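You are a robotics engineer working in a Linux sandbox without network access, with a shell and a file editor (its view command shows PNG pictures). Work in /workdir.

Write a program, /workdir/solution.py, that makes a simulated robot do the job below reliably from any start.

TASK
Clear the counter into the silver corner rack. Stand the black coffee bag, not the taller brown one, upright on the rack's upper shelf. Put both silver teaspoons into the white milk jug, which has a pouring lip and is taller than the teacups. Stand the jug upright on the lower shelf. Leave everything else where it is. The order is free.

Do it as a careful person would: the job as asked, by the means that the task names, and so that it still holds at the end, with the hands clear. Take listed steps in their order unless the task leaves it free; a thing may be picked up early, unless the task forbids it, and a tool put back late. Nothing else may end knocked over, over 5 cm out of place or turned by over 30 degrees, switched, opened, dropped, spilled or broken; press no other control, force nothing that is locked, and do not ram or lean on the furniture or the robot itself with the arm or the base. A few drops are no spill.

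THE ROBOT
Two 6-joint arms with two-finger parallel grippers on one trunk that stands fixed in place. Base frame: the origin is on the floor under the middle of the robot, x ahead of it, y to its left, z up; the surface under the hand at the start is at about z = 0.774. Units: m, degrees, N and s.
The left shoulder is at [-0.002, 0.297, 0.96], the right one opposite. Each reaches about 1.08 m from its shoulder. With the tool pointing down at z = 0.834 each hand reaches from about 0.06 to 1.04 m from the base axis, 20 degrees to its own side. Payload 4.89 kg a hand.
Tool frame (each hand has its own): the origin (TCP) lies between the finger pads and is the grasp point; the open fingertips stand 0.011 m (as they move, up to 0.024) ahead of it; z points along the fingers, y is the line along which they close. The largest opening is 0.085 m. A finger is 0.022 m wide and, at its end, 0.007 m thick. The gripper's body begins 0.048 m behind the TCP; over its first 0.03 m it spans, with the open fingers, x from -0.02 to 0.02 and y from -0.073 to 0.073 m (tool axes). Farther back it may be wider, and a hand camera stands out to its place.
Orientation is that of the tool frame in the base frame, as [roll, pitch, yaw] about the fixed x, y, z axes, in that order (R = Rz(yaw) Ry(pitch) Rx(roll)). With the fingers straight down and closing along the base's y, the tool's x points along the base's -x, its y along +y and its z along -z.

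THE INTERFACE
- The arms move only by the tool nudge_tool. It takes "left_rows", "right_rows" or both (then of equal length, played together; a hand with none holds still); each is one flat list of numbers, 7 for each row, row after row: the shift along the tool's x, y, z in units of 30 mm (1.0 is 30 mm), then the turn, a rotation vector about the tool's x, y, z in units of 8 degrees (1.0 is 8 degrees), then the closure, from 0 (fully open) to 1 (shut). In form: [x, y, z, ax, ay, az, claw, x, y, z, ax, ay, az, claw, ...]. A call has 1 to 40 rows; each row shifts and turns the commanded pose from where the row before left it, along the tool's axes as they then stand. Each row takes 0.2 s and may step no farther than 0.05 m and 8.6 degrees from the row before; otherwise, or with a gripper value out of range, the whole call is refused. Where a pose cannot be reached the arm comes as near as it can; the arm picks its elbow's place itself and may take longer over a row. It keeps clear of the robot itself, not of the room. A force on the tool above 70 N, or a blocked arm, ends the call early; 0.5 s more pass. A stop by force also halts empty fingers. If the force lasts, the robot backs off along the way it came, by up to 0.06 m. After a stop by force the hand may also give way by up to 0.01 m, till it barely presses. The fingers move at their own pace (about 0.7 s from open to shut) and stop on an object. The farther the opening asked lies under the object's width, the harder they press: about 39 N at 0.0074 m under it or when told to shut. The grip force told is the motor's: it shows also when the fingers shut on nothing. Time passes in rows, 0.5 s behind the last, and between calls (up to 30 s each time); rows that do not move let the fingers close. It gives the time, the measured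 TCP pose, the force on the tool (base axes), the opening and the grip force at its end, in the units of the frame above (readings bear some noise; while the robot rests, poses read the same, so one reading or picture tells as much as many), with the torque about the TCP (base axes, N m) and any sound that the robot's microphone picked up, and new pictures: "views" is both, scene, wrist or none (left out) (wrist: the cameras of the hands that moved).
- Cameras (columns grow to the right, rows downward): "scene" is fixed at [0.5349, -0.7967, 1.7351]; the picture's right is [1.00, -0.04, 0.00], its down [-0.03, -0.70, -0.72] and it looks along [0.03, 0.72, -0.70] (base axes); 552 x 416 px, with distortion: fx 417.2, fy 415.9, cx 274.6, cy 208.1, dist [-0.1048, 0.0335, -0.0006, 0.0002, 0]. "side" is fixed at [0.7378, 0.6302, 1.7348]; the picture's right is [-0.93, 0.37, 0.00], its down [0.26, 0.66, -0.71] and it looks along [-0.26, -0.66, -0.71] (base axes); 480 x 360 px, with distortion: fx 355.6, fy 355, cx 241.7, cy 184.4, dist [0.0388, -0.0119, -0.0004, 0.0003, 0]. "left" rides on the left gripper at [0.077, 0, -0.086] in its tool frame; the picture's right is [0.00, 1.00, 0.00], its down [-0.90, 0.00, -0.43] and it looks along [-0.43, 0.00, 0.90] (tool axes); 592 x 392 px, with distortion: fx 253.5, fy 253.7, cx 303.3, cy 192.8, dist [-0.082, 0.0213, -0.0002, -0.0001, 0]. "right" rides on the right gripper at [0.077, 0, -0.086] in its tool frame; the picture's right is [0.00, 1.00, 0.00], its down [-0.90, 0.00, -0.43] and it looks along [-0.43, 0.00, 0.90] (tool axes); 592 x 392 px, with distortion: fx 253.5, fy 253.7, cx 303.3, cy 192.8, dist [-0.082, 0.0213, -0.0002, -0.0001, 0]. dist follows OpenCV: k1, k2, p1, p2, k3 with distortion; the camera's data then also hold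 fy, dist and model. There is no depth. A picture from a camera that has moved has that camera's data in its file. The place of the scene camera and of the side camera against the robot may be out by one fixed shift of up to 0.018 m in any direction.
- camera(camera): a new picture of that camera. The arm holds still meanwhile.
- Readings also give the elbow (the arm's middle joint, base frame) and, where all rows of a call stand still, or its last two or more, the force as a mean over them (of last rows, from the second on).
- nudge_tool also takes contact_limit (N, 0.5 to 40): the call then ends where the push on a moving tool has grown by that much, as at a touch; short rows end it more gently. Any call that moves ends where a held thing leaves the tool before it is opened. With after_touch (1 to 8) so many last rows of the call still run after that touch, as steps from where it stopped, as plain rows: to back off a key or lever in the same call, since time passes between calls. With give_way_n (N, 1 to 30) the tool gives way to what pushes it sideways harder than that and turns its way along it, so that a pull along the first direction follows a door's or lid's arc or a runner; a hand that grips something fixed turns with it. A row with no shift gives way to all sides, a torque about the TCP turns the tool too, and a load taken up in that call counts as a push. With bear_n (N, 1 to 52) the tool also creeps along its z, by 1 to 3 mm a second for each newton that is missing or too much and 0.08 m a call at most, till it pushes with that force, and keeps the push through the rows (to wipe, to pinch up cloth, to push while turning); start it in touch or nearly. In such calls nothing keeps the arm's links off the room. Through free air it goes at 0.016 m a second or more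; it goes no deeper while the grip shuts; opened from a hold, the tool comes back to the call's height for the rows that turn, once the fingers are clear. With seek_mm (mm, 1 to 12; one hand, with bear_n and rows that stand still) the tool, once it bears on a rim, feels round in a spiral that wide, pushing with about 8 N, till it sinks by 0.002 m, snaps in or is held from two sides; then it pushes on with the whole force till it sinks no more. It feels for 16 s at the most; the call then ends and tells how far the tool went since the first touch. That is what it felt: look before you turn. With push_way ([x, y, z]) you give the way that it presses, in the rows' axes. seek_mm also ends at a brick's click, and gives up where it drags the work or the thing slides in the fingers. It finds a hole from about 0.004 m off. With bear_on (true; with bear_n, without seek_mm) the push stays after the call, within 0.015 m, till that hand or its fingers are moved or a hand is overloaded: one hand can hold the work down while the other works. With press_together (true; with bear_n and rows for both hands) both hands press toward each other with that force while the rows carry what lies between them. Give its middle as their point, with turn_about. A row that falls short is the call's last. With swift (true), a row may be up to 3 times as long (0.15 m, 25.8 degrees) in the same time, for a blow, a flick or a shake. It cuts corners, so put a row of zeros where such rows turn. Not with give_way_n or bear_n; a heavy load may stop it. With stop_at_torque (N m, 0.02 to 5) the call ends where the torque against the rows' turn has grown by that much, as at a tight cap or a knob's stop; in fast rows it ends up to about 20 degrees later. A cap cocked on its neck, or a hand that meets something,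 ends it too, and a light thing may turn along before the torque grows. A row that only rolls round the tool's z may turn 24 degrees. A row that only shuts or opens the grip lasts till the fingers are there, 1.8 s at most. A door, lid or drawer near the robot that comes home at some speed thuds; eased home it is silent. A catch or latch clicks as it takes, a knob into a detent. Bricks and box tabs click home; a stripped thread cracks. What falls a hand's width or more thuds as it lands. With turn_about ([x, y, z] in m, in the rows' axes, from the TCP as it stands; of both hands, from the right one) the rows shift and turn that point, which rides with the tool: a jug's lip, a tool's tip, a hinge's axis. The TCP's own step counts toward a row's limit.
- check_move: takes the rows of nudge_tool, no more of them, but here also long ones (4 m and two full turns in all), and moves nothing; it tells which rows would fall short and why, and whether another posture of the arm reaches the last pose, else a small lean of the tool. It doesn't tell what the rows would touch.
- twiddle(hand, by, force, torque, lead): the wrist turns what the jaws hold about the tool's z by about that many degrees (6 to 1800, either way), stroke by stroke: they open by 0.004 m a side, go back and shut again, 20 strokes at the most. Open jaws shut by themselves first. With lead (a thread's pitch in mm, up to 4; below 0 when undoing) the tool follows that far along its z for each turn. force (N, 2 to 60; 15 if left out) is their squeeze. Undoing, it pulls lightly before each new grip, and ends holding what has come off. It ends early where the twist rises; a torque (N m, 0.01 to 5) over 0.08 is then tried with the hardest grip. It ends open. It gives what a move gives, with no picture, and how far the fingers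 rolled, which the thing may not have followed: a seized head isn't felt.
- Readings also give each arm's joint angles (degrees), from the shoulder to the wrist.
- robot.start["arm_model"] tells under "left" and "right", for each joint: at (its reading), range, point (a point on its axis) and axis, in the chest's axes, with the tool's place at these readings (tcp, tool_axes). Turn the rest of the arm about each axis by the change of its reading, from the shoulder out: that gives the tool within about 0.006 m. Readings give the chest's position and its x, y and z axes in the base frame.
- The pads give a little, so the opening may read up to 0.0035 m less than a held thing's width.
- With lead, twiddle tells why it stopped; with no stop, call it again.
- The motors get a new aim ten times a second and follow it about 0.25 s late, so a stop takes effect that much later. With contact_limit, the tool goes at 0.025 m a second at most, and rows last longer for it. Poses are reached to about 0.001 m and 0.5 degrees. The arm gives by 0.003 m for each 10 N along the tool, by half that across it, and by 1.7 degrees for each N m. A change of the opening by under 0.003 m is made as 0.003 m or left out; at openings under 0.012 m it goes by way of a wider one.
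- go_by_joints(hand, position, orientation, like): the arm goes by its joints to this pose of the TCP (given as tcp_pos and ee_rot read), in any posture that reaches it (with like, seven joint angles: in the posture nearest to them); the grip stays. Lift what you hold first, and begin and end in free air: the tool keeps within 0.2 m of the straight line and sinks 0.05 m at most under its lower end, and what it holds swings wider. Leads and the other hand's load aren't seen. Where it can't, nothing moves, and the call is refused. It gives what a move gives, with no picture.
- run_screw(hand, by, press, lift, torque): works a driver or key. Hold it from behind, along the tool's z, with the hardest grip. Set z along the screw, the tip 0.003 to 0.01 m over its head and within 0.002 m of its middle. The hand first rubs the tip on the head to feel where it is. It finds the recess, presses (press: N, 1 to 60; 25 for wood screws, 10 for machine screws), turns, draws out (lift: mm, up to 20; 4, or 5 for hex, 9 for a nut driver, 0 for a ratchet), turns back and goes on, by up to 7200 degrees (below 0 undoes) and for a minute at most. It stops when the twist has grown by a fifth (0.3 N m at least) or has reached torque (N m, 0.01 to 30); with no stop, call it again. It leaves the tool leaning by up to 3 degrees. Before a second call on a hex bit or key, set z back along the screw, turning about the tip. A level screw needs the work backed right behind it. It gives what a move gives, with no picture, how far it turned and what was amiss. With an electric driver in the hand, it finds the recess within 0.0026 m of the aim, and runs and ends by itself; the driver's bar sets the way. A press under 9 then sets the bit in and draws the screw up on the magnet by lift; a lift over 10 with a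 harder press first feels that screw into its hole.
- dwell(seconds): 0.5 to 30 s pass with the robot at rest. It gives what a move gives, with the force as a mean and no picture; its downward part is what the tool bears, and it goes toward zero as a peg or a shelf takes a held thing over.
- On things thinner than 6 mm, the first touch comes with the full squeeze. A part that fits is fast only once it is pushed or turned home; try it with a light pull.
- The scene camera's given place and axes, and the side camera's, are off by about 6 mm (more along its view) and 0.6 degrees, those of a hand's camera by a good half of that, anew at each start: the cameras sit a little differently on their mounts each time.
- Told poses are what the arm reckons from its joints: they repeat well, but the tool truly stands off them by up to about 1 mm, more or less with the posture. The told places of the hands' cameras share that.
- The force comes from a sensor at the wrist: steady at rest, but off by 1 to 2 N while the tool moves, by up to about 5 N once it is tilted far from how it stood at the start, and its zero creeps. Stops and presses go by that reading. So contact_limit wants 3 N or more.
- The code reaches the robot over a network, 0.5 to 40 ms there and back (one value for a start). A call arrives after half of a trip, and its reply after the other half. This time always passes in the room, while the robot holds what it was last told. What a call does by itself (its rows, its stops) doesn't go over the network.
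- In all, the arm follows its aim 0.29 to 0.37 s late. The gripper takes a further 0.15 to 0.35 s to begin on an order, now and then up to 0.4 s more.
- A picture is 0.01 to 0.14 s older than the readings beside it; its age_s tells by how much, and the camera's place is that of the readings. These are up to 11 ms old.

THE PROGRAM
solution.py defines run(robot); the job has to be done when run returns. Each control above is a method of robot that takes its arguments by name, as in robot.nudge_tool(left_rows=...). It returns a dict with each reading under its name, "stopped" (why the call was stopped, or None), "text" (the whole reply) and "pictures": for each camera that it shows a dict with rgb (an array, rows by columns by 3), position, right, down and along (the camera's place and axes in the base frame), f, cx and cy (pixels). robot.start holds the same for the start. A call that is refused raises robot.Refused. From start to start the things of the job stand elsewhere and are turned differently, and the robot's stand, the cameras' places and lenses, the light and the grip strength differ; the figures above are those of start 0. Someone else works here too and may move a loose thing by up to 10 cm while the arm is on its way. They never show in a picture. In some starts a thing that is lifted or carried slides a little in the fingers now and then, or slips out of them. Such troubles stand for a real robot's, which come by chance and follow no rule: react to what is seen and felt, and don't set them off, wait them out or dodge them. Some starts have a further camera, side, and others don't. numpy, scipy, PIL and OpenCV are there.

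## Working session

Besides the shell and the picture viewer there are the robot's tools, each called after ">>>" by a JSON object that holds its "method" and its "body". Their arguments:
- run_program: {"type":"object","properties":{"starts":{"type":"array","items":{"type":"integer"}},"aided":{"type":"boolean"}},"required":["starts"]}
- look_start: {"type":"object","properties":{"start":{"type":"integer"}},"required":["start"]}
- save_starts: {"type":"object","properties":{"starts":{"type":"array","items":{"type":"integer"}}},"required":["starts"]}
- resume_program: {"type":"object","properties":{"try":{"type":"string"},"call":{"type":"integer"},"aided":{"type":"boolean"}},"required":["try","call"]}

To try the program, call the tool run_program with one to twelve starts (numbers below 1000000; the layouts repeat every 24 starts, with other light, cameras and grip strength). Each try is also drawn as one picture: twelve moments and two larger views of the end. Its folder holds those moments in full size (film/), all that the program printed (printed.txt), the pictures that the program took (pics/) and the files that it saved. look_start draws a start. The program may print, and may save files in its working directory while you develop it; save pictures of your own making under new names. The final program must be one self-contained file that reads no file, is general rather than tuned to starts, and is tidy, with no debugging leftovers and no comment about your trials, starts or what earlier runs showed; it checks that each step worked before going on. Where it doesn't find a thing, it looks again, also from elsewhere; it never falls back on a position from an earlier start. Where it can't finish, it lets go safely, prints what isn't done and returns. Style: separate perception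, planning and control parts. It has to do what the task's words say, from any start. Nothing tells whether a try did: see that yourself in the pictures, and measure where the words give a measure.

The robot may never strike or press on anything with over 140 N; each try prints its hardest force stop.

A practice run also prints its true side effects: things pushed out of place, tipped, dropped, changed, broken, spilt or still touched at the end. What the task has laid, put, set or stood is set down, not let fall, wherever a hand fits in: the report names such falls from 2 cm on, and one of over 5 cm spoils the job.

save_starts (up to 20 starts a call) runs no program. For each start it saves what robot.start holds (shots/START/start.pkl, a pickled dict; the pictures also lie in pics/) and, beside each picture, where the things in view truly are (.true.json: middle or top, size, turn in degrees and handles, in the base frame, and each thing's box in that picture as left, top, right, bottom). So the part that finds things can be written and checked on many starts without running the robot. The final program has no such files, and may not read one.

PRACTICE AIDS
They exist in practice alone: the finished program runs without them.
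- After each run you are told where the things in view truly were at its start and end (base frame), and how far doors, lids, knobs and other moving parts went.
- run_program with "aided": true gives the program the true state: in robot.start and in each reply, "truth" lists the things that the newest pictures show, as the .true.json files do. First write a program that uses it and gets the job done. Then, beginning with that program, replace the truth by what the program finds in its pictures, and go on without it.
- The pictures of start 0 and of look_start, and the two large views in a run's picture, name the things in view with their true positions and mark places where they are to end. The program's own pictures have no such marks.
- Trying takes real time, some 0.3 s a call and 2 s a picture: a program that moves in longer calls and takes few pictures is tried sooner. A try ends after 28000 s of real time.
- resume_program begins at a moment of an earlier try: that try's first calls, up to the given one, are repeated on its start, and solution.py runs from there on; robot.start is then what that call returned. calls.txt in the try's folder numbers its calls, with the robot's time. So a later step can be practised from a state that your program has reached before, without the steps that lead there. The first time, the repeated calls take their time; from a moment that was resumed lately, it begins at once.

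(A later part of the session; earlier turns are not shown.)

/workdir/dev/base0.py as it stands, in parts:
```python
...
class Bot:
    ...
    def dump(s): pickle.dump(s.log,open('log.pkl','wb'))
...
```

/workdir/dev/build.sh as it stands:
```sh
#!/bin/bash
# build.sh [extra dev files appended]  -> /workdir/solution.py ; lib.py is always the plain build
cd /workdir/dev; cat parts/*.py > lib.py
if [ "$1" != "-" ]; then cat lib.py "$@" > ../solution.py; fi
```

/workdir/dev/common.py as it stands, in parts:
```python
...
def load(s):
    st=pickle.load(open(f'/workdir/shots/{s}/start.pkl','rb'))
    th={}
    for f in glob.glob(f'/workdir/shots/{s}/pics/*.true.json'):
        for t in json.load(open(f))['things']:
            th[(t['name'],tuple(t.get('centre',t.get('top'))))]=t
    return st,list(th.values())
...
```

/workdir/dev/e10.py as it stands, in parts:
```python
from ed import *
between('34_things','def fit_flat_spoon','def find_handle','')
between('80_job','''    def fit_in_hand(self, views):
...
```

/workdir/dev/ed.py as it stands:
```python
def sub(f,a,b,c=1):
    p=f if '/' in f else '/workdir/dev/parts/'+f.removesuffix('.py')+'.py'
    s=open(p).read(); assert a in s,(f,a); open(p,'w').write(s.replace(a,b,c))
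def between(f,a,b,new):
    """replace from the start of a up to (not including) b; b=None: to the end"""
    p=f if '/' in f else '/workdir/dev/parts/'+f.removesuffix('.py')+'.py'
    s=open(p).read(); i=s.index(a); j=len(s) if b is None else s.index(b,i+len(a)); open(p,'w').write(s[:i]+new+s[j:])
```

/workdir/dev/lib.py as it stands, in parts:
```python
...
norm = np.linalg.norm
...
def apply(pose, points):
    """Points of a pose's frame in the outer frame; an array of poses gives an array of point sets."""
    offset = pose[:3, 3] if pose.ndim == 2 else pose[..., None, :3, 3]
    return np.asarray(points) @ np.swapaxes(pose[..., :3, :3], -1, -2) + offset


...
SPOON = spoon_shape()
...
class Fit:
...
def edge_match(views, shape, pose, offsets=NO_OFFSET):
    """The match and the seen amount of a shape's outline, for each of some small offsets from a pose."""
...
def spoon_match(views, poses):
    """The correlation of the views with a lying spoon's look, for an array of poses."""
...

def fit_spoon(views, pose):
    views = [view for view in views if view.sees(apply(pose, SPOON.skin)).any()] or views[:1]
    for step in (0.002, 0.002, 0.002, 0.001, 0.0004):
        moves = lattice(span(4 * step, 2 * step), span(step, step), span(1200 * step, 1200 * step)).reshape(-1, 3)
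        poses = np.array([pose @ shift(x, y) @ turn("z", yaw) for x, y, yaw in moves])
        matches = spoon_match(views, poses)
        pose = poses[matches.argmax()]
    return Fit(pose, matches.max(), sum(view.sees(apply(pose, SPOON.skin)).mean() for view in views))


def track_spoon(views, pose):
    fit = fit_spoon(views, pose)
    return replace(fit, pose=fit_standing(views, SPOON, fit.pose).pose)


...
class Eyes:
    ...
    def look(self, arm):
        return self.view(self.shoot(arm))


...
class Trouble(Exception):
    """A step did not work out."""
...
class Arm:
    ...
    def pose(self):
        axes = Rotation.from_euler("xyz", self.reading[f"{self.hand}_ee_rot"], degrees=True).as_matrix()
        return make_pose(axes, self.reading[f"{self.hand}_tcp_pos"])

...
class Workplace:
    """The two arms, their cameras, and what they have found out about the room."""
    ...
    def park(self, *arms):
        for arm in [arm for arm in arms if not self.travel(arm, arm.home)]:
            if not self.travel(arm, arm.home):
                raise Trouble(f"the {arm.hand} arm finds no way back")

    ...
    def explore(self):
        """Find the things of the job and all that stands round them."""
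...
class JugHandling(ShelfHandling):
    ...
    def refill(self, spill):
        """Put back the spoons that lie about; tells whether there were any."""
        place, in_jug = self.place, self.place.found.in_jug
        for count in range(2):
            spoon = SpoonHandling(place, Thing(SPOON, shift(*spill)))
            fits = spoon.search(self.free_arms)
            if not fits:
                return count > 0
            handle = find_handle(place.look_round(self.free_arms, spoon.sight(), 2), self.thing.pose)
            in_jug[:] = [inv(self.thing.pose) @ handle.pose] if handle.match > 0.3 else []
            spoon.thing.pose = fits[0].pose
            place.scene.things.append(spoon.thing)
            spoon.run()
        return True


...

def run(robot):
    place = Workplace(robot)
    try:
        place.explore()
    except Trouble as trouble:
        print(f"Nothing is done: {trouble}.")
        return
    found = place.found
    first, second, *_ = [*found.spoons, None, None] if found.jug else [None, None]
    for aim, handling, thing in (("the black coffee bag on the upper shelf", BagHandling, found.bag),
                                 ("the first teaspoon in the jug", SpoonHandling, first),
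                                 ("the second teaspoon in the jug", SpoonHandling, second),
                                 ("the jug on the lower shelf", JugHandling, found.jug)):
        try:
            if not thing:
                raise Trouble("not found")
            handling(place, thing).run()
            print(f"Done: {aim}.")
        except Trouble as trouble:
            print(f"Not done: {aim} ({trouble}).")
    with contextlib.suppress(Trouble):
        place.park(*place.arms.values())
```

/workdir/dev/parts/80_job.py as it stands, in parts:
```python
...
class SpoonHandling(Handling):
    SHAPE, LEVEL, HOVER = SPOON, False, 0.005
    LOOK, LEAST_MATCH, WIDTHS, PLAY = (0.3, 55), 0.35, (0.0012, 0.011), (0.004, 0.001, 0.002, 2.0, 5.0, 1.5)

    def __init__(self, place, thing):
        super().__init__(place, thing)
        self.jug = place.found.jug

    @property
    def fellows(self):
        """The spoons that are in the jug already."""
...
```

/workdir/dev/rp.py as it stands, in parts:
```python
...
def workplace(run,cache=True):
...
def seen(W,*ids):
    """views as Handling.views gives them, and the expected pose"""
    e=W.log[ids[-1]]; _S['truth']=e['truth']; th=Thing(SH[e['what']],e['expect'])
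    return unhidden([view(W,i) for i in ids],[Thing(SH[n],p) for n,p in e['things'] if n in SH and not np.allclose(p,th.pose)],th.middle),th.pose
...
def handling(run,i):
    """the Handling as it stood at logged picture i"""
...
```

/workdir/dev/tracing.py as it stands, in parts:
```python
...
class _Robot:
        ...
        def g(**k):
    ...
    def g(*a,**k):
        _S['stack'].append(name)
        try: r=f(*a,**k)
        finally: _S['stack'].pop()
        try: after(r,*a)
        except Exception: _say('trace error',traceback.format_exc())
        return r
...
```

View /workdir/view/sheet.png

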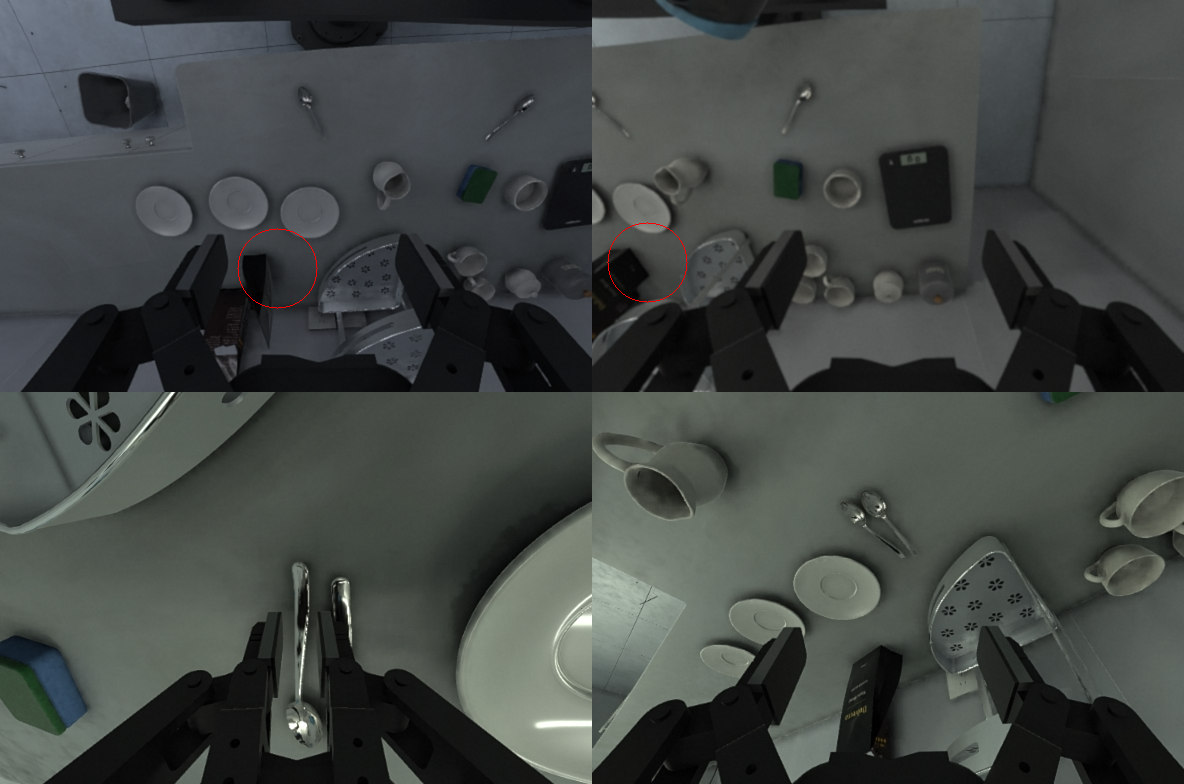

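```bash
cd /workdir/dev; cat > e12.py <<'EOF'
from ed import *
sub('34_things','''def fit_spoon(views, pose):
    views =''','''def fit_spoon(views, pose):
    """The fit of a lying spoon by its look. Its outline counts too, or a bowl would pass with a stem on any side."""
    views =''')
sub('34_things','''    return Fit(pose, matches.max(), sum(''','''    match = matches.max() + 0.6 * (min(edge_match(views, SPOON, pose)[0][0], 0.4) - 0.25)
    return Fit(pose, match, sum(''')
sub('80_job','''            spoon.run()
        return True''','''            attempt("a spilt teaspoon back in the jug", SpoonHandling, place, spoon.thing)
        return True''')
between('80_job','def run(robot):',None,'''def attempt(aim, handling, place, thing):
    """Do one step of the job, and tell how it went."""
    try:
        if not thing:
            raise Trouble("not found")
        handling(place, thing).run()
        print(f"Done: {aim}.")
    except Trouble as trouble:
        print(f"Not done: {aim} ({trouble}).")


def run(robot):
    place = Workplace(robot)
    try:
        place.explore()
    except Trouble as trouble:
        print(f"Nothing is done: {trouble}.")
        return
    found = place.found
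    first, second, *_ = [*found.spoons, None, None] if found.jug else [None, None]
    attempt("the black coffee bag on the upper shelf", BagHandling, place, found.bag)
    attempt("the first teaspoon in the jug", SpoonHandling, place, first)
    attempt("the second teaspoon in the jug", SpoonHandling, place, second)
    attempt("the jug on the lower shelf", JugHandling, place, found.jug)
    with contextlib.suppress(Trouble):
        place.park(*place.arms.values())
''')
EOF
python e12.py; ./build.sh -; cat > t62.py <<'EOF'
from rp import *
from rp import _S
import glob
out=[]
for r in sorted(glob.glob('../runs/0[23][578]_start*'))[int(sys.argv[1])::2]:
    r=r.split('/')[-1]
    if r.startswith('025'): continue
    W=workplace(r)
    for i,e in enumerate(W.log):
        if e['tag']=='take' and e['what']=='teaspoon':
            V,p=seen(W,i); f=track_spoon(V,p); g=fit_spoon(V,p); n=spoon_match(V,g.pose[None])[0]
            d=min([norm((t['centre']-apply(f.pose,SPOON.middle))) for t in e['truth'] or [] if t['name']=='teaspoon']+[9])
            out.append((r,i,d,f.match,n,f.seen))
pickle.dump(out,open(f'/tmp/c62_{sys.argv[1]}.pkl','wb'))
EOF
export OMP_NUM_THREADS=1; (timeout 570 python t62.py 0 > /tmp/a0 2>&1 &  timeout 570 python t62.py 1 > /tmp/a1 2>&1; wait); cat /tmp/a0 /tmp/a1 | tail; python -c "
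import pickle
o=sum((pickle.load(open(f'/tmp/c62_{i}.pkl','rb')) for i in (0,1)),[]); print(len(o))
f=lambda x:print('%s #%d d %.3f new %.2f ncc %.2f seen %.1f'%x)
[f(x) for x in sorted([x for x in o if x[2]<.012],key=lambda x:x[3])[:10]]; print()
[f(x) for x in sorted([x for x in o if 9>x[2]>.012 and x[0]!='038_start132'],key=lambda x:-x[3])[:10]]
"
```

```text
771
038_start129 #239 d 0.012 new -0.11 ncc 0.04 seen 0.0
038_start129 #98 d 0.003 new 0.26 ncc 0.29 seen 1.0
038_start130 #33 d 0.005 new 0.36 ncc 0.40 seen 1.0
037_start130 #33 d 0.005 new 0.37 ncc 0.38 seen 0.9
038_start129 #105 d 0.003 new 0.40 ncc 0.31 seen 0.9
028_start106 #56 d 0.002 new 0.42 ncc 0.45 seen 1.0
035_start104 #24 d 0.002 new 0.48 ncc 0.39 seen 0.8
027_start20 #24 d 0.006 new 0.48 ncc 0.45 seen 1.0
027_start9 #46 d 0.002 new 0.50 ncc 0.49 seen 1.0
038_start129 #104 d 0.003 new 0.51 ncc 0.42 seen 0.9

028_start107 #21 d 0.016 new 0.81 ncc 0.72 seen 1.0
028_start100 #49 d 0.045 new 0.29 ncc 0.29 seen 1.0
037_start132 #102 d 0.034 new 0.11 ncc 0.27 seen 0.8
037_start132 #105 d 0.028 new 0.08 ncc 0.22 seen 0.3
037_start126 #14 d 0.077 new 0.02 ncc 0.16 seen 1.0
035_start121 #41 d 0.078 new 0.01 ncc 0.16 seen 1.0
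037_start130 #104 d 0.025 new 0.00 ncc 0.13 seen 0.1
037_start132 #103 d 0.032 new -0.00 ncc 0.15 seen 1.0
037_start130 #102 d 0.029 new -0.00 ncc 0.16 seen 1.0
037_start130 #103 d 0.021 new -0.01 ncc 0.14 seen 1.0
```

```bash
cd /workdir/dev; sed -i 's/(0.3, 55), 0.35, (0.0012/(0.3, 55), 0.33, (0.0012/' parts/80_job.py; ./build.sh tracing.py; df -h /workdir | tail -1
```

```text
/dev/vda        252G  6.3G   75G   8% /
```

>>> {"method": "run_program", "body": {"starts": [144,146,147,149,150,151,153,154,156,157], "aided": true}}

```text
start 144: the program ran to its end; ended at 483 s after 207 calls; force stops 0; side effects: none; picture: runs/039_start144/film.png
truly, at the start (base frame, m): coffee bag middle [0.8, -0.383, 0.891], turned 26.0 degrees; corner rack upper shelf top [0.852, -0.065, 1.039], turned -91.0 degrees; teaspoon middle [0.349, 0.082, 0.782], turned 30.0 degrees; milk jug middle [0.519, -0.068, 0.825], turned -165.0 degrees; teaspoon middle [0.297, 0.253, 0.782], turned -74.0 degrees; corner rack lower shelf top [0.852, -0.065, 0.789], turned -91.0 degrees
truly, at the end (base frame, m): coffee bag middle [0.831, -0.055, 1.153]; teaspoon middle [0.824, -0.082, 0.861], turned 177.0 degrees; milk jug middle [0.825, -0.095, 0.839], turned -45.0 degrees; teaspoon middle [0.828, -0.089, 0.863], turned 160.0 degrees; corner rack lower shelf top [0.852, -0.065, 0.789], turned -91.0 degrees
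truly, parts that move: kitchen scale tare button slides from 0 (shut) to 2 (open) mm: -0 at the start, -0 to -0 on the way, -0 at the end
Done: the black coffee bag on the upper shelf.
teaspoon: it is not where it was expected
teaspoon: it is not where it was expected
Done: the first teaspoon in the jug.
Done: the second teaspoon in the jug.
Done: the jug on the lower shelf.

start 146: the program ran to its end; ended at 545 s after 213 calls; force stops 0; side effects: none; picture: runs/039_start146/film.png
truly, at the start (base frame, m): coffee bag middle [0.864, -0.322, 0.897], turned -80.0 degrees; corner rack upper shelf top [0.918, 0.123, 1.045], turned -92.0 degrees; teaspoon middle [0.339, 0.056, 0.788], turned 150.0 degrees; milk jug middle [0.6, 0.27, 0.831], turned -159.0 degrees; teaspoon middle [0.334, 0.278, 0.788], turned 100.0 degrees; corner rack lower shelf top [0.918, 0.123, 0.795], turned -92.0 degrees
truly, at the end (base frame, m): coffee bag middle [0.932, 0.091, 1.159]; corner rack upper shelf top [0.918, 0.123, 1.045], turned -92.0 degrees; teaspoon middle [0.874, 0.077, 0.866], turned 65.0 degrees; milk jug middle [0.887, 0.106, 0.845], turned 72.0 degrees; teaspoon middle [0.876, 0.069, 0.868], turned 74.0 degrees; corner rack lower shelf top [0.918, 0.123, 0.795], turned -92.0 degrees
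truly, parts that move: kitchen scale tare button slides from 0 (shut) to 2 (open) mm: -0 at the start, -0 to -0 on the way, -0 at the end
Done: the black coffee bag on the upper shelf.
Done: the first teaspoon in the jug.
Done: the second teaspoon in the jug.
Done: the jug on the lower shelf.

start 147: the program ran to its end; ended at 477 s after 197 calls; force stops 0; side effects: none; picture: runs/039_start147/film.png
truly, at the start (base frame, m): coffee bag middle [0.821, -0.385, 0.889], turned 131.0 degrees; corner rack upper shelf top [0.89, -0.121, 1.037], turned -94.0 degrees; teaspoon middle [0.434, -0.046, 0.78], turned 151.0 degrees; milk jug middle [0.639, -0.021, 0.823], turned -94.0 degrees; teaspoon middle [0.405, 0.069, 0.78], turned 14.0 degrees; corner rack lower shelf top [0.89, -0.121, 0.787], turned -94.0 degrees
truly, at the end (base frame, m): coffee bag middle [0.885, -0.157, 1.151]; corner rack upper shelf top [0.89, -0.121, 1.037], turned -94.0 degrees; teaspoon middle [0.864, -0.141, 0.86], turned 165.0 degrees; milk jug middle [0.868, -0.128, 0.837], turned 24.0 degrees; teaspoon middle [0.868, -0.135, 0.861], turned 172.0 degrees; corner rack lower shelf top [0.89, -0.121, 0.787], turned -94.0 degrees
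truly, parts that move: kitchen scale tare button slides from 0 (shut) to 2 (open) mm: -0 at the start, -0 to -0 on the way, -0 at the end
Done: the black coffee bag on the upper shelf.
teaspoon: it is not where it was expected
Done: the first teaspoon in the jug.
Done: the second teaspoon in the jug.
Done: the jug on the lower shelf.

start 149: the program ran to its end; ended at 475 s after 197 calls; force stops 0; side effects: none; picture: runs/039_start149/film.png
truly, at the start (base frame, m): coffee bag middle [0.819, -0.393, 0.888], turned -64.0 degrees; corner rack upper shelf top [0.899, -0.107, 1.035], turned -95.0 degrees; teaspoon middle [0.37, -0.098, 0.779], turned 60.0 degrees; milk jug middle [0.517, -0.043, 0.822], turned -159.0 degrees; teaspoon middle [0.488, 0.248, 0.779], turned 178.0 degrees; corner rack lower shelf top [0.899, -0.107, 0.785], turned -95.0 degrees
truly, at the end (base frame, m): coffee bag middle [0.912, -0.116, 1.149]; corner rack upper shelf top [0.899, -0.107, 1.035], turned -95.0 degrees; teaspoon middle [0.844, -0.132, 0.859], turned 44.0 degrees; milk jug middle [0.87, -0.132, 0.835], turned -34.0 degrees; teaspoon middle [0.845, -0.125, 0.857], turned 26.0 degrees; corner rack lower shelf top [0.899, -0.107, 0.785], turned -95.0 degrees
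truly, parts that move: kitchen scale tare button slides from 0 (shut) to 2 (open) mm: -0 at the start, -0 to -0 on the way, -0 at the end
Done: the black coffee bag on the upper shelf.
Done: the first teaspoon in the jug.
Done: the second teaspoon in the jug.
Done: the jug on the lower shelf.

start 150: the program ran to its end; ended at 380 s after 157 calls; force stops 0; side effects: none; picture: runs/039_start150/film.png
truly, at the start (base frame, m): coffee bag middle [0.833, -0.299, 0.891], turned 7.0 degrees; corner rack upper shelf top [0.853, 0.032, 1.038], turned -86.0 degrees; teaspoon middle [0.365, -0.139, 0.782], turned -155.0 degrees; milk jug middle [0.525, 0.043, 0.825], turned -15.0 degrees; teaspoon middle [0.366, 0.34, 0.782], turned 144.0 degrees; corner rack lower shelf top [0.853, 0.032, 0.788], turned -86.0 degrees
truly, at the end (base frame, m): coffee bag middle [0.84, 0.05, 1.152]; corner rack upper shelf top [0.853, 0.032, 1.038], turned -86.0 degrees; teaspoon middle [0.82, -0.021, 0.861], turned 89.0 degrees; milk jug middle [0.834, -0.008, 0.838], turned 2.0 degrees; teaspoon middle [0.811, -0.024, 0.863], turned 72.0 degrees; corner rack lower shelf top [0.853, 0.032, 0.788], turned -86.0 degrees
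truly, parts that move: kitchen scale tare button slides from 0 (shut) to 2 (open) mm: -0 at the start, -0 to -0 on the way, -0 at the end
Done: the black coffee bag on the upper shelf.
Done: the first teaspoon in the jug.
Done: the second teaspoon in the jug.
Done: the jug on the lower shelf.

start 151: the program ran to its end; ended at 396 s after 164 calls; force stops 0; side effects: none; picture: runs/039_start151/film.png
truly, at the start (base frame, m): coffee bag middle [0.822, -0.268, 0.885], turned 163.0 degrees; corner rack upper shelf top [0.85, -0.021, 1.033], turned -92.0 degrees; teaspoon middle [0.384, -0.17, 0.776], turned -98.0 degrees; milk jug middle [0.571, 0.023, 0.819], turned 59.0 degrees; teaspoon middle [0.361, 0.075, 0.776], turned -127.0 degrees; corner rack lower shelf top [0.85, -0.021, 0.783], turned -92.0 degrees
truly, at the end (base frame, m): coffee bag middle [0.863, -0.036, 1.147]; corner rack upper shelf top [0.85, -0.021, 1.033], turned -92.0 degrees; teaspoon middle [0.819, -0.074, 0.858], turned 119.0 degrees; milk jug middle [0.829, -0.054, 0.833], turned 9.0 degrees; teaspoon middle [0.79, -0.058, 0.856], turned 30.0 degrees; corner rack lower shelf top [0.85, -0.021, 0.783], turned -92.0 degrees
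Done: the black coffee bag on the upper shelf.
teaspoon: the jug has moved
Done: the first teaspoon in the jug.
Done: the second teaspoon in the jug.
Done: the jug on the lower shelf.

start 153: the program ran to its end; ended at 560 s after 238 calls; force stops 0; side effects: none; picture: runs/039_start153/film.png
truly, at the start (base frame, m): coffee bag middle [0.804, -0.339, 0.883], turned 93.0 degrees; corner rack upper shelf top [0.833, -0.039, 1.031], turned -92.0 degrees; teaspoon middle [0.254, -0.25, 0.774], turned -149.0 degrees; milk jug middle [0.495, -0.035, 0.817], turned 169.0 degrees; teaspoon middle [0.288, 0.085, 0.774], turned -92.0 degrees; corner rack lower shelf top [0.833, -0.039, 0.781], turned -92.0 degrees
truly, at the end (base frame, m): coffee bag middle [0.812, -0.028, 1.144]; corner rack upper shelf top [0.833, -0.039, 1.031], turned -92.0 degrees; teaspoon middle [0.793, -0.096, 0.854], turned 108.0 degrees; milk jug middle [0.795, -0.056, 0.831], turned 90.0 degrees; teaspoon middle [0.813, -0.076, 0.856], turned -169.0 degrees; corner rack lower shelf top [0.833, -0.039, 0.781], turned -92.0 degrees
Done: the black coffee bag on the upper shelf.
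teaspoon: the fingers did not get it by its edges
Done: the first teaspoon in the jug.
teaspoon: it is not where it was expected
Done: the second teaspoon in the jug.
Done: the jug on the lower shelf.

start 154: the program ran to its end; ended at 494 s after 208 calls; force stops 0; side effects: none; picture: runs/039_start154/film.png
truly, at the start (base frame, m): coffee bag middle [0.876, -0.265, 0.892], turned 22.0 degrees; corner rack upper shelf top [0.879, 0.004, 1.04], turned -89.0 degrees; teaspoon middle [0.298, -0.126, 0.784], turned 70.0 degrees; milk jug middle [0.593, 0.131, 0.826], turned 49.0 degrees; teaspoon middle [0.291, 0.399, 0.784], turned -46.0 degrees; corner rack lower shelf top [0.879, 0.004, 0.79], turned -89.0 degrees
truly, at the end (base frame, m): coffee bag middle [0.861, 0.019, 1.154]; corner rack upper shelf top [0.879, 0.004, 1.04], turned -89.0 degrees; teaspoon middle [0.824, -0.037, 0.864], turned 11.0 degrees; milk jug middle [0.861, -0.028, 0.84], turned 13.0 degrees; teaspoon middle [0.832, -0.037, 0.861], turned 22.0 degrees; corner rack lower shelf top [0.879, 0.004, 0.79], turned -89.0 degrees
truly, parts that move: kitchen scale tare button slides from 0 (shut) to 2 (open) mm: -0 at the start, -0 to -0 on the way, -0 at the end
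Done: the black coffee bag on the upper shelf.
Done: the first teaspoon in the jug.
teaspoon: the right arm fell short
Done: the second teaspoon in the jug.
Done: the jug on the lower shelf.

start 156: the program ran to its end; ended at 365 s after 158 calls; force stops 0; side effects: none; picture: runs/039_start156/film.png
truly, at the start (base frame, m): coffee bag middle [0.925, -0.092, 0.896], turned 56.0 degrees; corner rack upper shelf top [0.905, 0.16, 1.044], turned -87.0 degrees; teaspoon middle [0.34, 0.113, 0.787], turned 38.0 degrees; milk jug middle [0.657, 0.262, 0.83], turned 136.0 degrees; teaspoon middle [0.356, 0.292, 0.787], turned 115.0 degrees; corner rack lower shelf top [0.905, 0.16, 0.794], turned -87.0 degrees
truly, at the end (base frame, m): coffee bag middle [0.871, 0.175, 1.157]; corner rack upper shelf top [0.905, 0.16, 1.044], turned -87.0 degrees; teaspoon middle [0.858, 0.102, 0.866], turned 92.0 degrees; milk jug middle [0.871, 0.137, 0.844], turned 76.0 degrees; teaspoon middle [0.882, 0.109, 0.869], turned 150.0 degrees; corner rack lower shelf top [0.905, 0.16, 0.794], turned -87.0 degrees
truly, parts that move: kitchen scale tare button slides from 0 (shut) to 2 (open) mm: -0 at the start, -0 to -0 on the way, -0 at the end
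Done: the black coffee bag on the upper shelf.
Done: the first teaspoon in the jug.
Done: the second teaspoon in the jug.
Done: the jug on the lower shelf.

start 157: the program ran to its end; ended at 476 s after 200 calls; force stops 0; side effects: none; picture: runs/039_start157/film.png
truly, at the start (base frame, m): coffee bag middle [0.949, -0.295, 0.882], turned 59.0 degrees; corner rack upper shelf top [0.885, -0.047, 1.029], turned -91.0 degrees; teaspoon middle [0.311, -0.098, 0.773], turned 10.0 degrees; milk jug middle [0.569, 0.033, 0.816], turned 92.0 degrees; teaspoon middle [0.435, 0.402, 0.773], turned 131.0 degrees; corner rack lower shelf top [0.885, -0.047, 0.779], turned -91.0 degrees
truly, at the end (base frame, m): coffee bag middle [0.865, -0.04, 1.143]; corner rack upper shelf top [0.885, -0.047, 1.029], turned -91.0 degrees; teaspoon middle [0.843, -0.096, 0.851], turned 71.0 degrees; milk jug middle [0.853, -0.066, 0.829], turned 75.0 degrees; teaspoon middle [0.844, -0.103, 0.852], turned 75.0 degrees; corner rack lower shelf top [0.885, -0.047, 0.779], turned -91.0 degrees
truly, parts that move: kitchen scale tare button slides from 0 (shut) to 2 (open) mm: -0 at the start, -0 to -0 on the way, -0 at the end
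Done: the black coffee bag on the upper shelf.
Done: the first teaspoon in the jug.
Done: the second teaspoon in the jug.
Done: the jug on the lower shelf.
```

```bash
cd /workdir/dev; cp -r parts parts_v5; grep -h -B4 TROUBLE ../runs/039_start{144,147,153,154}/trace.txt | sed -E 's/  +/ /g' | cut -c1-200; cat hk.py | head -20; cat parts/70_control.py
```

```text
151s/372 #21 track_spoon 0.88/1.0 moved 0 true-seen [ 0. -1. -1.] yaw -1 tilt 0/0
153s/373 #22 track_spoon 0.84/1.0 moved 0 true-seen [-0. -1. -1.] yaw -1 tilt 0/0
155s/375 #23 track_spoon 0.78/1.0 moved 4 true-seen [ 4. -0. -1.] yaw -0 tilt 0/0
158s/378 #24 track_spoon 0.01/1.0 moved 14 true-seen [-15. 67. -1.] yaw 1 tilt 13/0
158s/378 TROUBLE it is not where it was expected in take
--
218s/439 stop stopped in row 15 (right hand): the force on the tool changed by as much as was asked; the [-1.0, 0.0, 0.9] 0.0029
218s/439 down dz -0.0 open 0.0029
218s/439 down dz -0.0 open 0.0029
224s/446 #33 track_spoon 0.28/2.0 moved 14 true-seen [14. 1. -1.] yaw -15 tilt 18/0
224s/446 TROUBLE it is not where it was expected in inspect/inspect
--
137s/419 plan right 5.0 [ 0.57 -0. -0.82]
137s/419 delivery (array([0.642, 0.006, 0.851]), -95, 2)
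151s/429 #21 track_spoon 0.82/1.0 moved 1 true-seen [-1. -0. -1.] yaw -0 tilt 0/0
153s/433 #22 track_spoon -0.02/1.0 moved 17 true-seen [30. 83. -1.] yaw -20 tilt 13/0
153s/433 TROUBLE it is not where it was expected in take
--
203s/440 #27 track_spoon 0.87/1.0 moved 1 true-seen [ 1. -0. -1.] yaw 1 tilt 0/0
205s/442 #28 track_spoon 0.84/1.0 moved 1 true-seen [ 2. -1. -1.] yaw 1 tilt 0/0
207s/444 #29 track_spoon 0.80/1.0 moved 1 true-seen [ 2. 0. -1.] yaw 0 tilt 0/0
210s/446 stop stopped in row 11 (right hand): the force on the tool changed by as much as was asked; the [0.8, 0.7, 0.3] 0.018
214s/450 TROUBLE the fingers did not get it by its edges in take/shut
--
336s/573 delivery (array([ 0.519, -0.052, 0.844]), 169, 2)
348s/582 #51 track_spoon 0.72/1.0 moved 6 true-seen [ 1. 0. -1.] yaw 0 tilt 0/0
351s/584 #52 track_spoon 0.66/1.0 moved 1 true-seen [ 1. 1. -1.] yaw -0 tilt 0/0
353s/587 #53 track_spoon -0.01/1.0 moved 30 true-seen [-6. 63. -1.] yaw 0 tilt 13/0
353s/587 TROUBLE it is not where it was expected in take
--
276s/475 #41 track_spoon 0.68/1.0 moved 0 true-seen [ 0. -0. -0.] yaw -1 tilt 0/0
278s/477 #42 track_spoon 0.49/1.0 moved 5 true-seen [ 6. -0. -0.] yaw -0 tilt 0/0
281s/479 stop stopped in row 10 (right hand): the force on the tool changed by as much as was asked; the [-0.7, -1.2, 2.5] 0.018
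284s/481 delivery (array([0.41 , 0.485, 0.777]), -90, 1)
294s/492 TROUBLE the right arm fell short in 
"""hk.py runs... : bag grip table"""
import glob,re,sys,pickle,numpy as np
for d in sorted(sum([glob.glob(f'/workdir/runs/{int(r):03d}_*') for r in sys.argv[1:]],[])):
    t=open(d+'/trace.txt').read().split('== black')[1].split('== ')[0]
    g=re.findall(r'grip (\S+) (\d+)',t); h=re.findall(r'#(\d+) held \S+ \[(.*?)\] ?(?:true-seen \[(.*?)\] yaw (\S+))?',t); z=np.array(re.findall(r'plan right \S+ \[(.*?)\]',t)[-1].split(),float)
    L=pickle.load(open(d+'/log.pkl','rb')); P=L[int(h[0][0])]['arms']['right'][0]
    last=re.findall(r'track_bag \S+ moved (\d+)',t.split(' grip ')[0])[-1]
    print(d[-12:].split('/')[-1].replace('start',''),f"side {-np.sign(z[0]):+.0f} sl {np.degrees(np.arccos(-z[2])):.0f} yw {z[1]+.03:+.2f}",'up' if P[2,0]>0 else 'dn','mv',last,' '.join(f'{a}/{b}' for a,b in g),'held',[int(float(v)) for v in h[0][1].split()],h[0][3],re.findall(r'stirred (\S+)',t))

# =============================================================================
# Control
# =============================================================================

ROW_SHIFT, ROW_TURN, ROWS_PER_CALL = 0.03, 8.0, 40
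# The longest shift and turn of one row.
BRISK, STEADY, SLOW, CAREFUL, CREEP = (0.042, 7.5), (0.022, 5.0), (0.005, 2.0), (0.002, 1.0), (0.001, 1.0)
LIGHT_TOUCH, GENTLE_TOUCH, FIRM_TOUCH = 3.0, 5.0, 10.0


class Trouble(Exception):
    """A step did not work out."""


def pace(leg, speed):
    """One pose for each row along a leg, easing in and out."""
    steps = np.array([gap(a, b) for a, b in zip(leg, leg[1:])])
    progress = np.r_[0.0, np.cumsum((steps / speed).max(1) + 1e-9)]
    ramp = 3.0 if speed[0] > SLOW[0] else 1.0
    for count in itertools.count(1):
        shares = np.minimum(np.minimum(np.arange(count) + 1, count - np.arange(count)) / ramp, 1.0)
        if shares.sum() >= progress[-1]:
            break
    places = np.interp(np.cumsum(shares) / shares.sum() * progress[-1], progress, np.arange(len(leg)))
    firsts = np.minimum(places.astype(int), len(leg) - 2)
    return [leg[i] @ twist(untwist(inv(leg[i]) @ leg[i + 1]) * (place - i)) for i, place in zip(firsts, places)]


class Arm:
    """Moves one arm and reads its sensors."""

    def __init__(self, robot, hand):
        self.robot, self.hand = robot, hand
        self.reading = robot.start
        self.kinematics = Kinematics(hand, robot.start["arm_model"][hand], shift(*robot.start["chest position"]))
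        self.asked_opening = self.opening
        self.home = self.kinematics.inverse(self.own(shift(0.37, -0.57, 1.3) @ TOOL_DOWN))

    def own(self, pose):
        """This arm's counterpart of a pose of the right one."""
        return self.kinematics.mirror @ pose @ self.kinematics.mirror

    @property
    def pose(self):
        axes = Rotation.from_euler("xyz", self.reading[f"{self.hand}_ee_rot"], degrees=True).as_matrix()
        return make_pose(axes, self.reading[f"{self.hand}_tcp_pos"])

    @property
    def joints(self):
        return np.delete(self.reading[f"{self.hand}_joint angles"], 2)

    @property
    def opening(self):
        return min(self.reading[f"{self.hand}_opening"], MAX_OPENING)

    @property
    def squeeze(self):
        return self.reading[f"{self.hand}_grip_force"]

    @property
    def balls(self):
        return self.kinematics.balls(self.joints, self.opening)

    def _play(self, steps, **options):
        """Send tool-frame steps as rows; gives why the robot stopped, or None."""
        closure = 1.0 - self.asked_opening / MAX_OPENING
        rows = [[*(step[:3] / ROW_SHIFT), *(step[3:] / ROW_TURN), closure] for step in steps]
        for first in range(0, len(rows), ROWS_PER_CALL):
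            numbers = [float(value) for row in rows[first:first + ROWS_PER_CALL] for value in row]
            try:
                self.reading = self.robot.nudge_tool(**{f"{self.hand}_rows": numbers}, **options)
            except self.robot.Refused as refusal:
                raise Trouble(f"the {self.hand} arm refused a move: {refusal}") from refusal
            if self.reading["stopped"]:
                return self.reading["stopped"]
        return None

    def _follow(self, legs, speed, touch):
        distance, angle = gap(self.pose, legs[0][0])
        if distance > 0.003 or angle > 1.0:
            legs = [glide(self.pose, legs[0][0]), *legs]
        poses = [self.pose] + [pose for leg in legs for pose in pace(leg, speed)]
        steps = [untwist(inv(a) @ b) for a, b in zip(poses, poses[1:])]
        return self._play(steps, contact_limit=touch) if touch else self._play(steps + [np.zeros(6)])

    def follow(self, legs, speed, guard=None):
        """Follow legs of tool poses to their end. A touch of the guard's force, or any other stop, is trouble."""
        goal = legs[-1][-1]
        stop = self._follow(legs, speed, guard)
        if not stop and 0.002 < gap(self.pose, goal)[0] < 0.04:
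            stop = self._follow([glide(self.pose, goal)], SLOW, guard or FIRM_TOUCH)
        if stop or gap(self.pose, goal)[0] > 0.006:
            raise Trouble(stop or f"the {self.hand} arm fell short")

    def move(self, *poses, guard=FIRM_TOUCH):
        """Go slowly and straight from pose to pose."""
        self.follow([glide_through([self.pose, *poses])], SLOW, guard)

    def feel(self, *poses, speed=CREEP):
        """Go from pose to pose up to a light touch; tells whether there was one."""
        return bool(self._follow([glide_through([self.pose, *poses])], speed, LIGHT_TOUCH))

    def set_opening(self, opening):
        self.asked_opening = float(np.clip(opening, 0.0, MAX_OPENING))
        self._play([np.zeros(6)] * 3)

    def rest(self):
        self.reading = self.robot.dwell(seconds=0.5)
```

View /workdir/runs/039_start144/film.png

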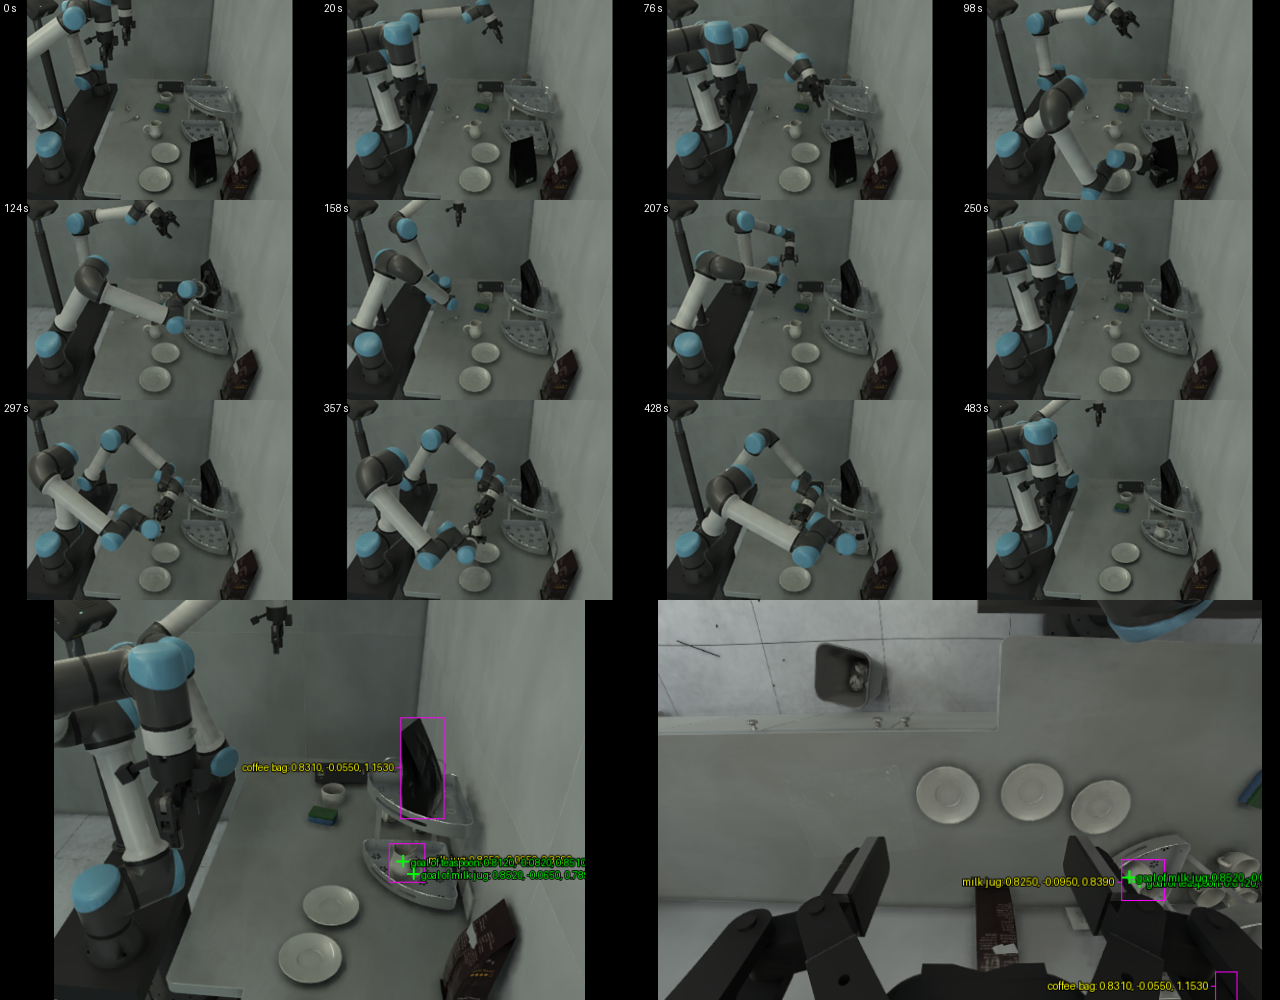

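```bash
cd /workdir/dev; python hk.py 39; cat parts/50_space.py; grep -n "" ../runs/039_start154/calls.txt | sed -n '118,128p' | cut -c1-400
```

```text
039_144 side -1 sl 58 yw +0.00 up mv 1 6.3/47 5.4/47 5.5/47 4.4/47 held [-5, 0, 11, 0, -7, -2] -9 ['0.02']
039_146 side +1 sl 58 yw +0.00 dn mv 3 4.9/47 3.8/46 4.2/46 3.8/46 held [3, 0, 12, 1, 7, 2] 10 ['0.00']
039_147 side +1 sl 52 yw +0.00 up mv 11 6.4/44 5.1/44 4.1/44 4.5/44 held [-9, 2, 8, -1, -5, -2] 8 ['0.00']
039_149 side +1 sl 58 yw +0.00 up mv 6 7.3/44 4.8/44 5.3/44 5.1/44 held [-2, 2, 13, -1, -8, 1] 10 ['0.02']
039_150 side -1 sl 52 yw +0.00 dn mv 8 6.9/39 5.6/39 5.4/39 5.4/39 held [5, 0, 10, -1, 6, -2] -5 ['0.00']
039_151 side +1 sl 58 yw +0.00 dn mv 5 7.0/47 5.3/46 4.2/46 4.5/46 held [0, -2, 12, 0, 7, -1] 8 ['0.00']
039_153 side -1 sl 58 yw +0.00 up mv 11 6.4/44 4.9/44 4.9/44 4.3/44 held [-1, 1, 12, -2, -9, 0] -13 ['0.02']
039_154 side -1 sl 58 yw +0.00 dn mv 4 6.1/48 4.9/47 5.1/47 4.5/47 held [3, 0, 11, 0, 5, -2] -9 ['0.00']
039_156 side -1 sl 58 yw +0.00 dn mv 4 6.1/47 4.4/46 3.7/46 3.2/46 held [1, 0, 12, -1, 10, -2] -12 ['0.00']
039_157 side -1 sl 58 yw -0.12 up mv 12 6.1/46 4.8/46 4.4/46 5.2/46 held [-1, 1, 8, -2, -6, -2] -8 ['0.00']

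# =============================================================================
# Planning: free space, paths and viewpoints
# =============================================================================

WANTED_ROOM = 0.035


@dataclass
class Scene:
    """What is known of the room."""
    counter: float = ROUGH_COUNTER_HEIGHT
    wall: np.ndarray = None          # a pose on the wall whose x axis points into it
    things: list = field(default_factory=list)
    clutter: DistanceField = None    # to whatever else stands on the counter
    spots: np.ndarray = None         # places with bare counter all round
    leeway: float = 0.0              # how much smaller the clutter is taken to be than it seems

    def without(self, *things):
        return replace(self, things=[thing for thing in self.things if thing not in things])

    def distance(self, points):
        """The distance to the nearest obstacle other than the counter's top."""
        x, y, z = np.moveaxis(points, -1, 0)
        beam = np.maximum(x - 0.17, z - 0.80)
        mast = np.hypot(x + 0.06, y) - 0.07
        result = np.minimum(np.minimum(beam, mast), FAR)
        if self.wall is not None:
            result = np.minimum(result, (self.wall[:3, 3] - points) @ self.wall[:3, 0])
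        if self.clutter is not None:
            low = z < self.counter + 0.2
            result[low] = np.minimum(result[low], self.clutter(points[low]) + self.leeway)
        for thing in self.things:
            result = np.minimum(result, thing.distance(points))
        return result

    def room_below(self, points):
        """How far the counter under the points is from the clutter and from its front edge."""
        below, inward = points * (1, 1, 0) + (self.counter + 0.01) * UP, self.wall[:3, 0]
        return np.minimum(self.clutter(below), below @ inward - (self.spots @ inward).min(initial=1.0) + 0.06)


class Sweep:
    """The room that an arm takes up in some postures."""

    def __init__(self, arm, postures):
        postures = np.reshape(postures, (-1, 6))
        centres, radii = arm.balls(postures[~np.isnan(postures).any(1)], MAX_OPENING)
        sizes = np.ceil(radii / 0.02) * 0.02
        self.trees = {size: KDTree(centres[:, sizes == size].reshape(-1, 3)) for size in np.unique(sizes)}

    def distance(self, points):
        return np.min([tree.query(points, distance_upper_bound=0.3)[0] - size for size, tree in self.trees.items()], axis=0)


@dataclass
class Space:
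    """The scene as one arm meets it, with the other arm standing still."""
    scene: Scene
    arm: Kinematics
    other: Sweep = None
    wary: bool = False    # a load is kept over the counter, and not carried over the clutter

    def replacing(self, thing, *others):
        return replace(self, scene=replace(self.scene, things=[*self.scene.without(thing).things, *others]))

    def room(self, joints, opening, load=None):
        """The least clearance of the arm, and of a load's points (tool frame), for an array of postures."""
        result = np.full(joints.shape[:-1], -1.0)
        valid = ~np.isnan(joints).any(-1)
        postures = joints[valid]
        if len(postures):
            batches = np.array_split(postures, len(postures) // 200 + 1)
            result[valid] = np.concatenate([self._room(batch, opening, load) for batch in batches])
        return result

    def _room(self, joints, opening, load):
        centres, radii = self.arm.balls(joints, opening)
        room = self.scene.distance(centres)
        room = np.where(room < FAR, room - radii, FAR)
        above = centres[..., 2] - self.scene.counter - radii
        above[:, PADS] += 0.02

        def some(which):
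            return centres[:, which], radii[which]

        room = np.min([np.minimum(room, above).min(1),
                       ball_gap(*some(HAND_BODY), *some(LINKS)),
                       ball_gap(*some(CAMERA), *some(WRIST)),
                       ball_gap(*some(slice(LINKS.start)), self.arm.base[None, :3, 3], np.array([0.195]))], axis=0)
        if self.other is not None:
            room = np.minimum(room, (self.other.distance(centres[:, PADS.stop::2]) - radii[PADS.stop::2]).min(1) - 0.06)
        if load is not None:
            points = apply(self.arm.forward(joints), load)
            room = np.minimum(room, np.minimum(self.scene.distance(points), points[..., 2] - self.scene.counter + 0.01).min(1))
            if self.wary:
                room = np.minimum(room, self.scene.room_below(points).min(1) + 0.015)
        return room


def ball_gap(centres, radii, other_centres, other_radii):
    """The least gap between two sets of balls, for an array of such sets."""
    between = centres[..., :, None, :] - other_centres[..., None, :, :]
    return (np.sqrt(np.einsum("...i,...i", between, between)) - radii[:, None] - other_radii).min((-1, -2))


def find_path(start, goal, room, low, high):
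    """Waypoints from start to goal that keep clear, or None (two random trees, then shortcuts).

    The coordinates are scaled to act like metres; room(points) gives the clearance at each.
    """
    ends = np.array([start, goal])
    end_room = room(ends)
    rng = np.random.default_rng(0)

    def free(a, b):
        points = np.linspace(a, b, int(norm(b - a) / 0.012) + 2)
        eased = (end_room - 0.004 + 0.12 * norm(points[:, None] - ends, axis=2)).min(1)
        return bool((room(points) >= np.minimum(eased, WANTED_ROOM)).all())

    def grow(tree, target, reach):
        route = min(tree, key=lambda route: norm(route[-1] - target))
        way = target - route[-1]
        point = route[-1] + way * min(1.0, reach / max(norm(way), 1e-9))
        if not free(route[-1], point):
            return False
        tree.append(route + [point])
        return True

    if end_room.min() <= -1.0:
        return None
    if free(start, goal):
        return [start, goal]
    trees = [[start]], [[goal]]
    for attempt in range(1200):
        one, two = trees[attempt % 2], trees[1 - attempt % 2]
        target = rng.uniform(low, high) if attempt % 4 < 2 else rng.normal(one[rng.integers(len(one))][-1], 0.05)
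        if grow(one, np.clip(target, low, high), rng.choice([0.05, 0.12, 0.25])) and grow(two, one[-1][-1], np.inf):
            break
    else:
        return None
    path = trees[0][-1] + trees[1][-1][-2::-1]
    for _ in range(12):
        for i in range(len(path) - 2, 0, -1):
            if free(path[i - 1], path[i + 1]):
                del path[i]
                continue
            between = path[i - 1] + rng.uniform() * (path[i + 1] - path[i - 1])
            point = path[i] + rng.uniform(0.0, 0.6, len(start)) * (between - path[i])
            if free(path[i - 1], point) and free(point, path[i + 1]):
                path[i] = point
    return path


JOINT_LEVERS = np.radians([0.7, 0.7, 0.5, 0.3, 0.3, 0.12])


def plan_travel(space, start, goal, opening, load=None):
    """Legs of tool poses that take the arm from one posture to another, or None."""
    if np.isnan([start, goal]).any():
        return None
    low = np.maximum(np.minimum(start, goal) - 35, space.arm.limits[:, 0])
    high = np.minimum(np.maximum(start, goal) + 35, space.arm.limits[:, 1])
    path = find_path(start * JOINT_LEVERS, goal * JOINT_LEVERS, lambda points: space.room(points / JOINT_LEVERS, opening, load),
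                     low * JOINT_LEVERS, high * JOINT_LEVERS)
    return path and [space.arm.forward(np.linspace(a, b, int(norm(b - a) / 0.01) + 2) / JOINT_LEVERS)
                     for a, b in zip(path, path[1:])]


def plan_level_carry(space, start, goal, opening, load):
    """Legs of tool poses from start to goal that turn a load about the vertical alone, or None."""
    lever = math.radians(0.2)
    joints = space.arm.inverse(np.array([start, goal]))
    if np.isnan(joints).any():
        return None
    change = goal[:3, :3] @ start[:3, :3].T
    swing = (joints[1] - joints[0]) @ (1, 0, 0, 0, 0, -1) * space.arm.mirror[1, 1]
    yaw = swing + wrap(bearing((change[0, 0] + change[1, 1], change[1, 0] - change[0, 1])) - swing)

    def poses(points):
        result = turn("z", points[:, 3] / lever) @ start
        result[:, :3, 3] = points[:, :3]
        return result

    ends = np.array([np.r_[start[:3, 3], 0.0], np.r_[goal[:3, 3], yaw * lever]])
    path = find_path(*ends, lambda points: space.room(space.arm.inverse(poses(points)), opening, load),
                     ends.min(0) - (0.2, 0.2, 0.0, 0.1), ends.max(0) + (0.2, 0.2, 0.15, 0.1))
    if path is None:
        return None
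    legs = [poses(np.linspace(a, b, int(norm(b - a) / 0.01) + 2)) for a, b in zip(path, path[1:])]
    return legs + [glide(legs[-1][-1], goal)]


def aim_camera(target, azimuth, slant, distance, roll):
    """Tool poses that show the target in the part of the picture that the fingers leave free."""
    back = np.zeros(np.shape(distance) + (4, 4)) + np.eye(4)
    back[..., 2, 3] = -distance
    towards = shift(*target) @ turn("z", azimuth) @ turn("y", 180.0 + slant)
    return towards @ back @ turn("z", roll) @ turn("x", -13.0) @ inv(HAND_CAMERA)


@dataclass
class Sight:
    """What a camera is to see, and from where at best."""
    marks: np.ndarray
    distance: float
    slant: float              # from the vertical
    subjects: tuple = ()      # the things that the marks lie in
    shunned: tuple = ()       # points from whose direction not to look
    screen: Sweep = None      # what will come to stand in the way


def plan_viewpoints(space, joints, opening, sight):
    """(cost, posture) for the best few looks."""
    target = sight.marks.mean(0)
    options = lattice(np.arange(0.0, 360.0, 15.0), np.arange(5.0, 80.0, 12.0), sight.distance * np.array([1.0, 1.25, 1.6]),
                      np.arange(0.0, 360.0, 90.0)).reshape(-1, 4)
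    tools = aim_camera(target, *options.T)
    postures = space.arm.inverse(tools)
    keep = space.room(postures, opening) > 0.03
    options, postures, eyes = options[keep], postures[keep], (tools[keep] @ HAND_CAMERA)[:, :3, 3]
    rays = sight.marks[:, None] + np.linspace(0.05, 0.95, 60)[:, None] * (eyes[:, None, None] - sight.marks[:, None])
    hidden = replace(space.scene.without(*sight.subjects), clutter=None).distance(rays).min(-1) < 0.004
    centres, radii = space.arm.balls(postures, opening)
    hidden |= ball_gap(rays[:, :, ::4], np.zeros(1), centres[:, None, LINKS], radii[LINKS]) < 0.0
    if sight.screen is not None:
        hidden |= sight.screen.distance(rays[:, :, ::4]).min(-1) < 0.0
    cost = (5 * hidden.mean(-1) + np.abs(options[:, 1] - sight.slant) / 25 + 2 * (options[:, 2] / sight.distance - 1)
            + norm((postures - joints) * JOINT_LEVERS, axis=1) + 0.5 * space.arm.strain(postures))
    for point in sight.shunned:
        apart = np.degrees(np.arccos(np.clip(unit(eyes - target) @ unit(point - target), -1, 1)))
        cost += 3 * np.clip(1 - apart / 55, 0, 1)
    return [(cost[i], postures[i]) for i in np.argsort(cost)[:3]]

118:118 273.6 s nudge_tool
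119:119 273.6 s camera
120:120 275.9 s nudge_tool
121:121 275.9 s camera
122:122 278.1 s nudge_tool
123:123 278.1 s camera
124:124 280.9 s nudge_tool
125:125 281.8 s nudge_tool
126:126 283.5 s nudge_tool
127:127 288.2 s nudge_tool
128:128 290.3 s nudge_tool
```

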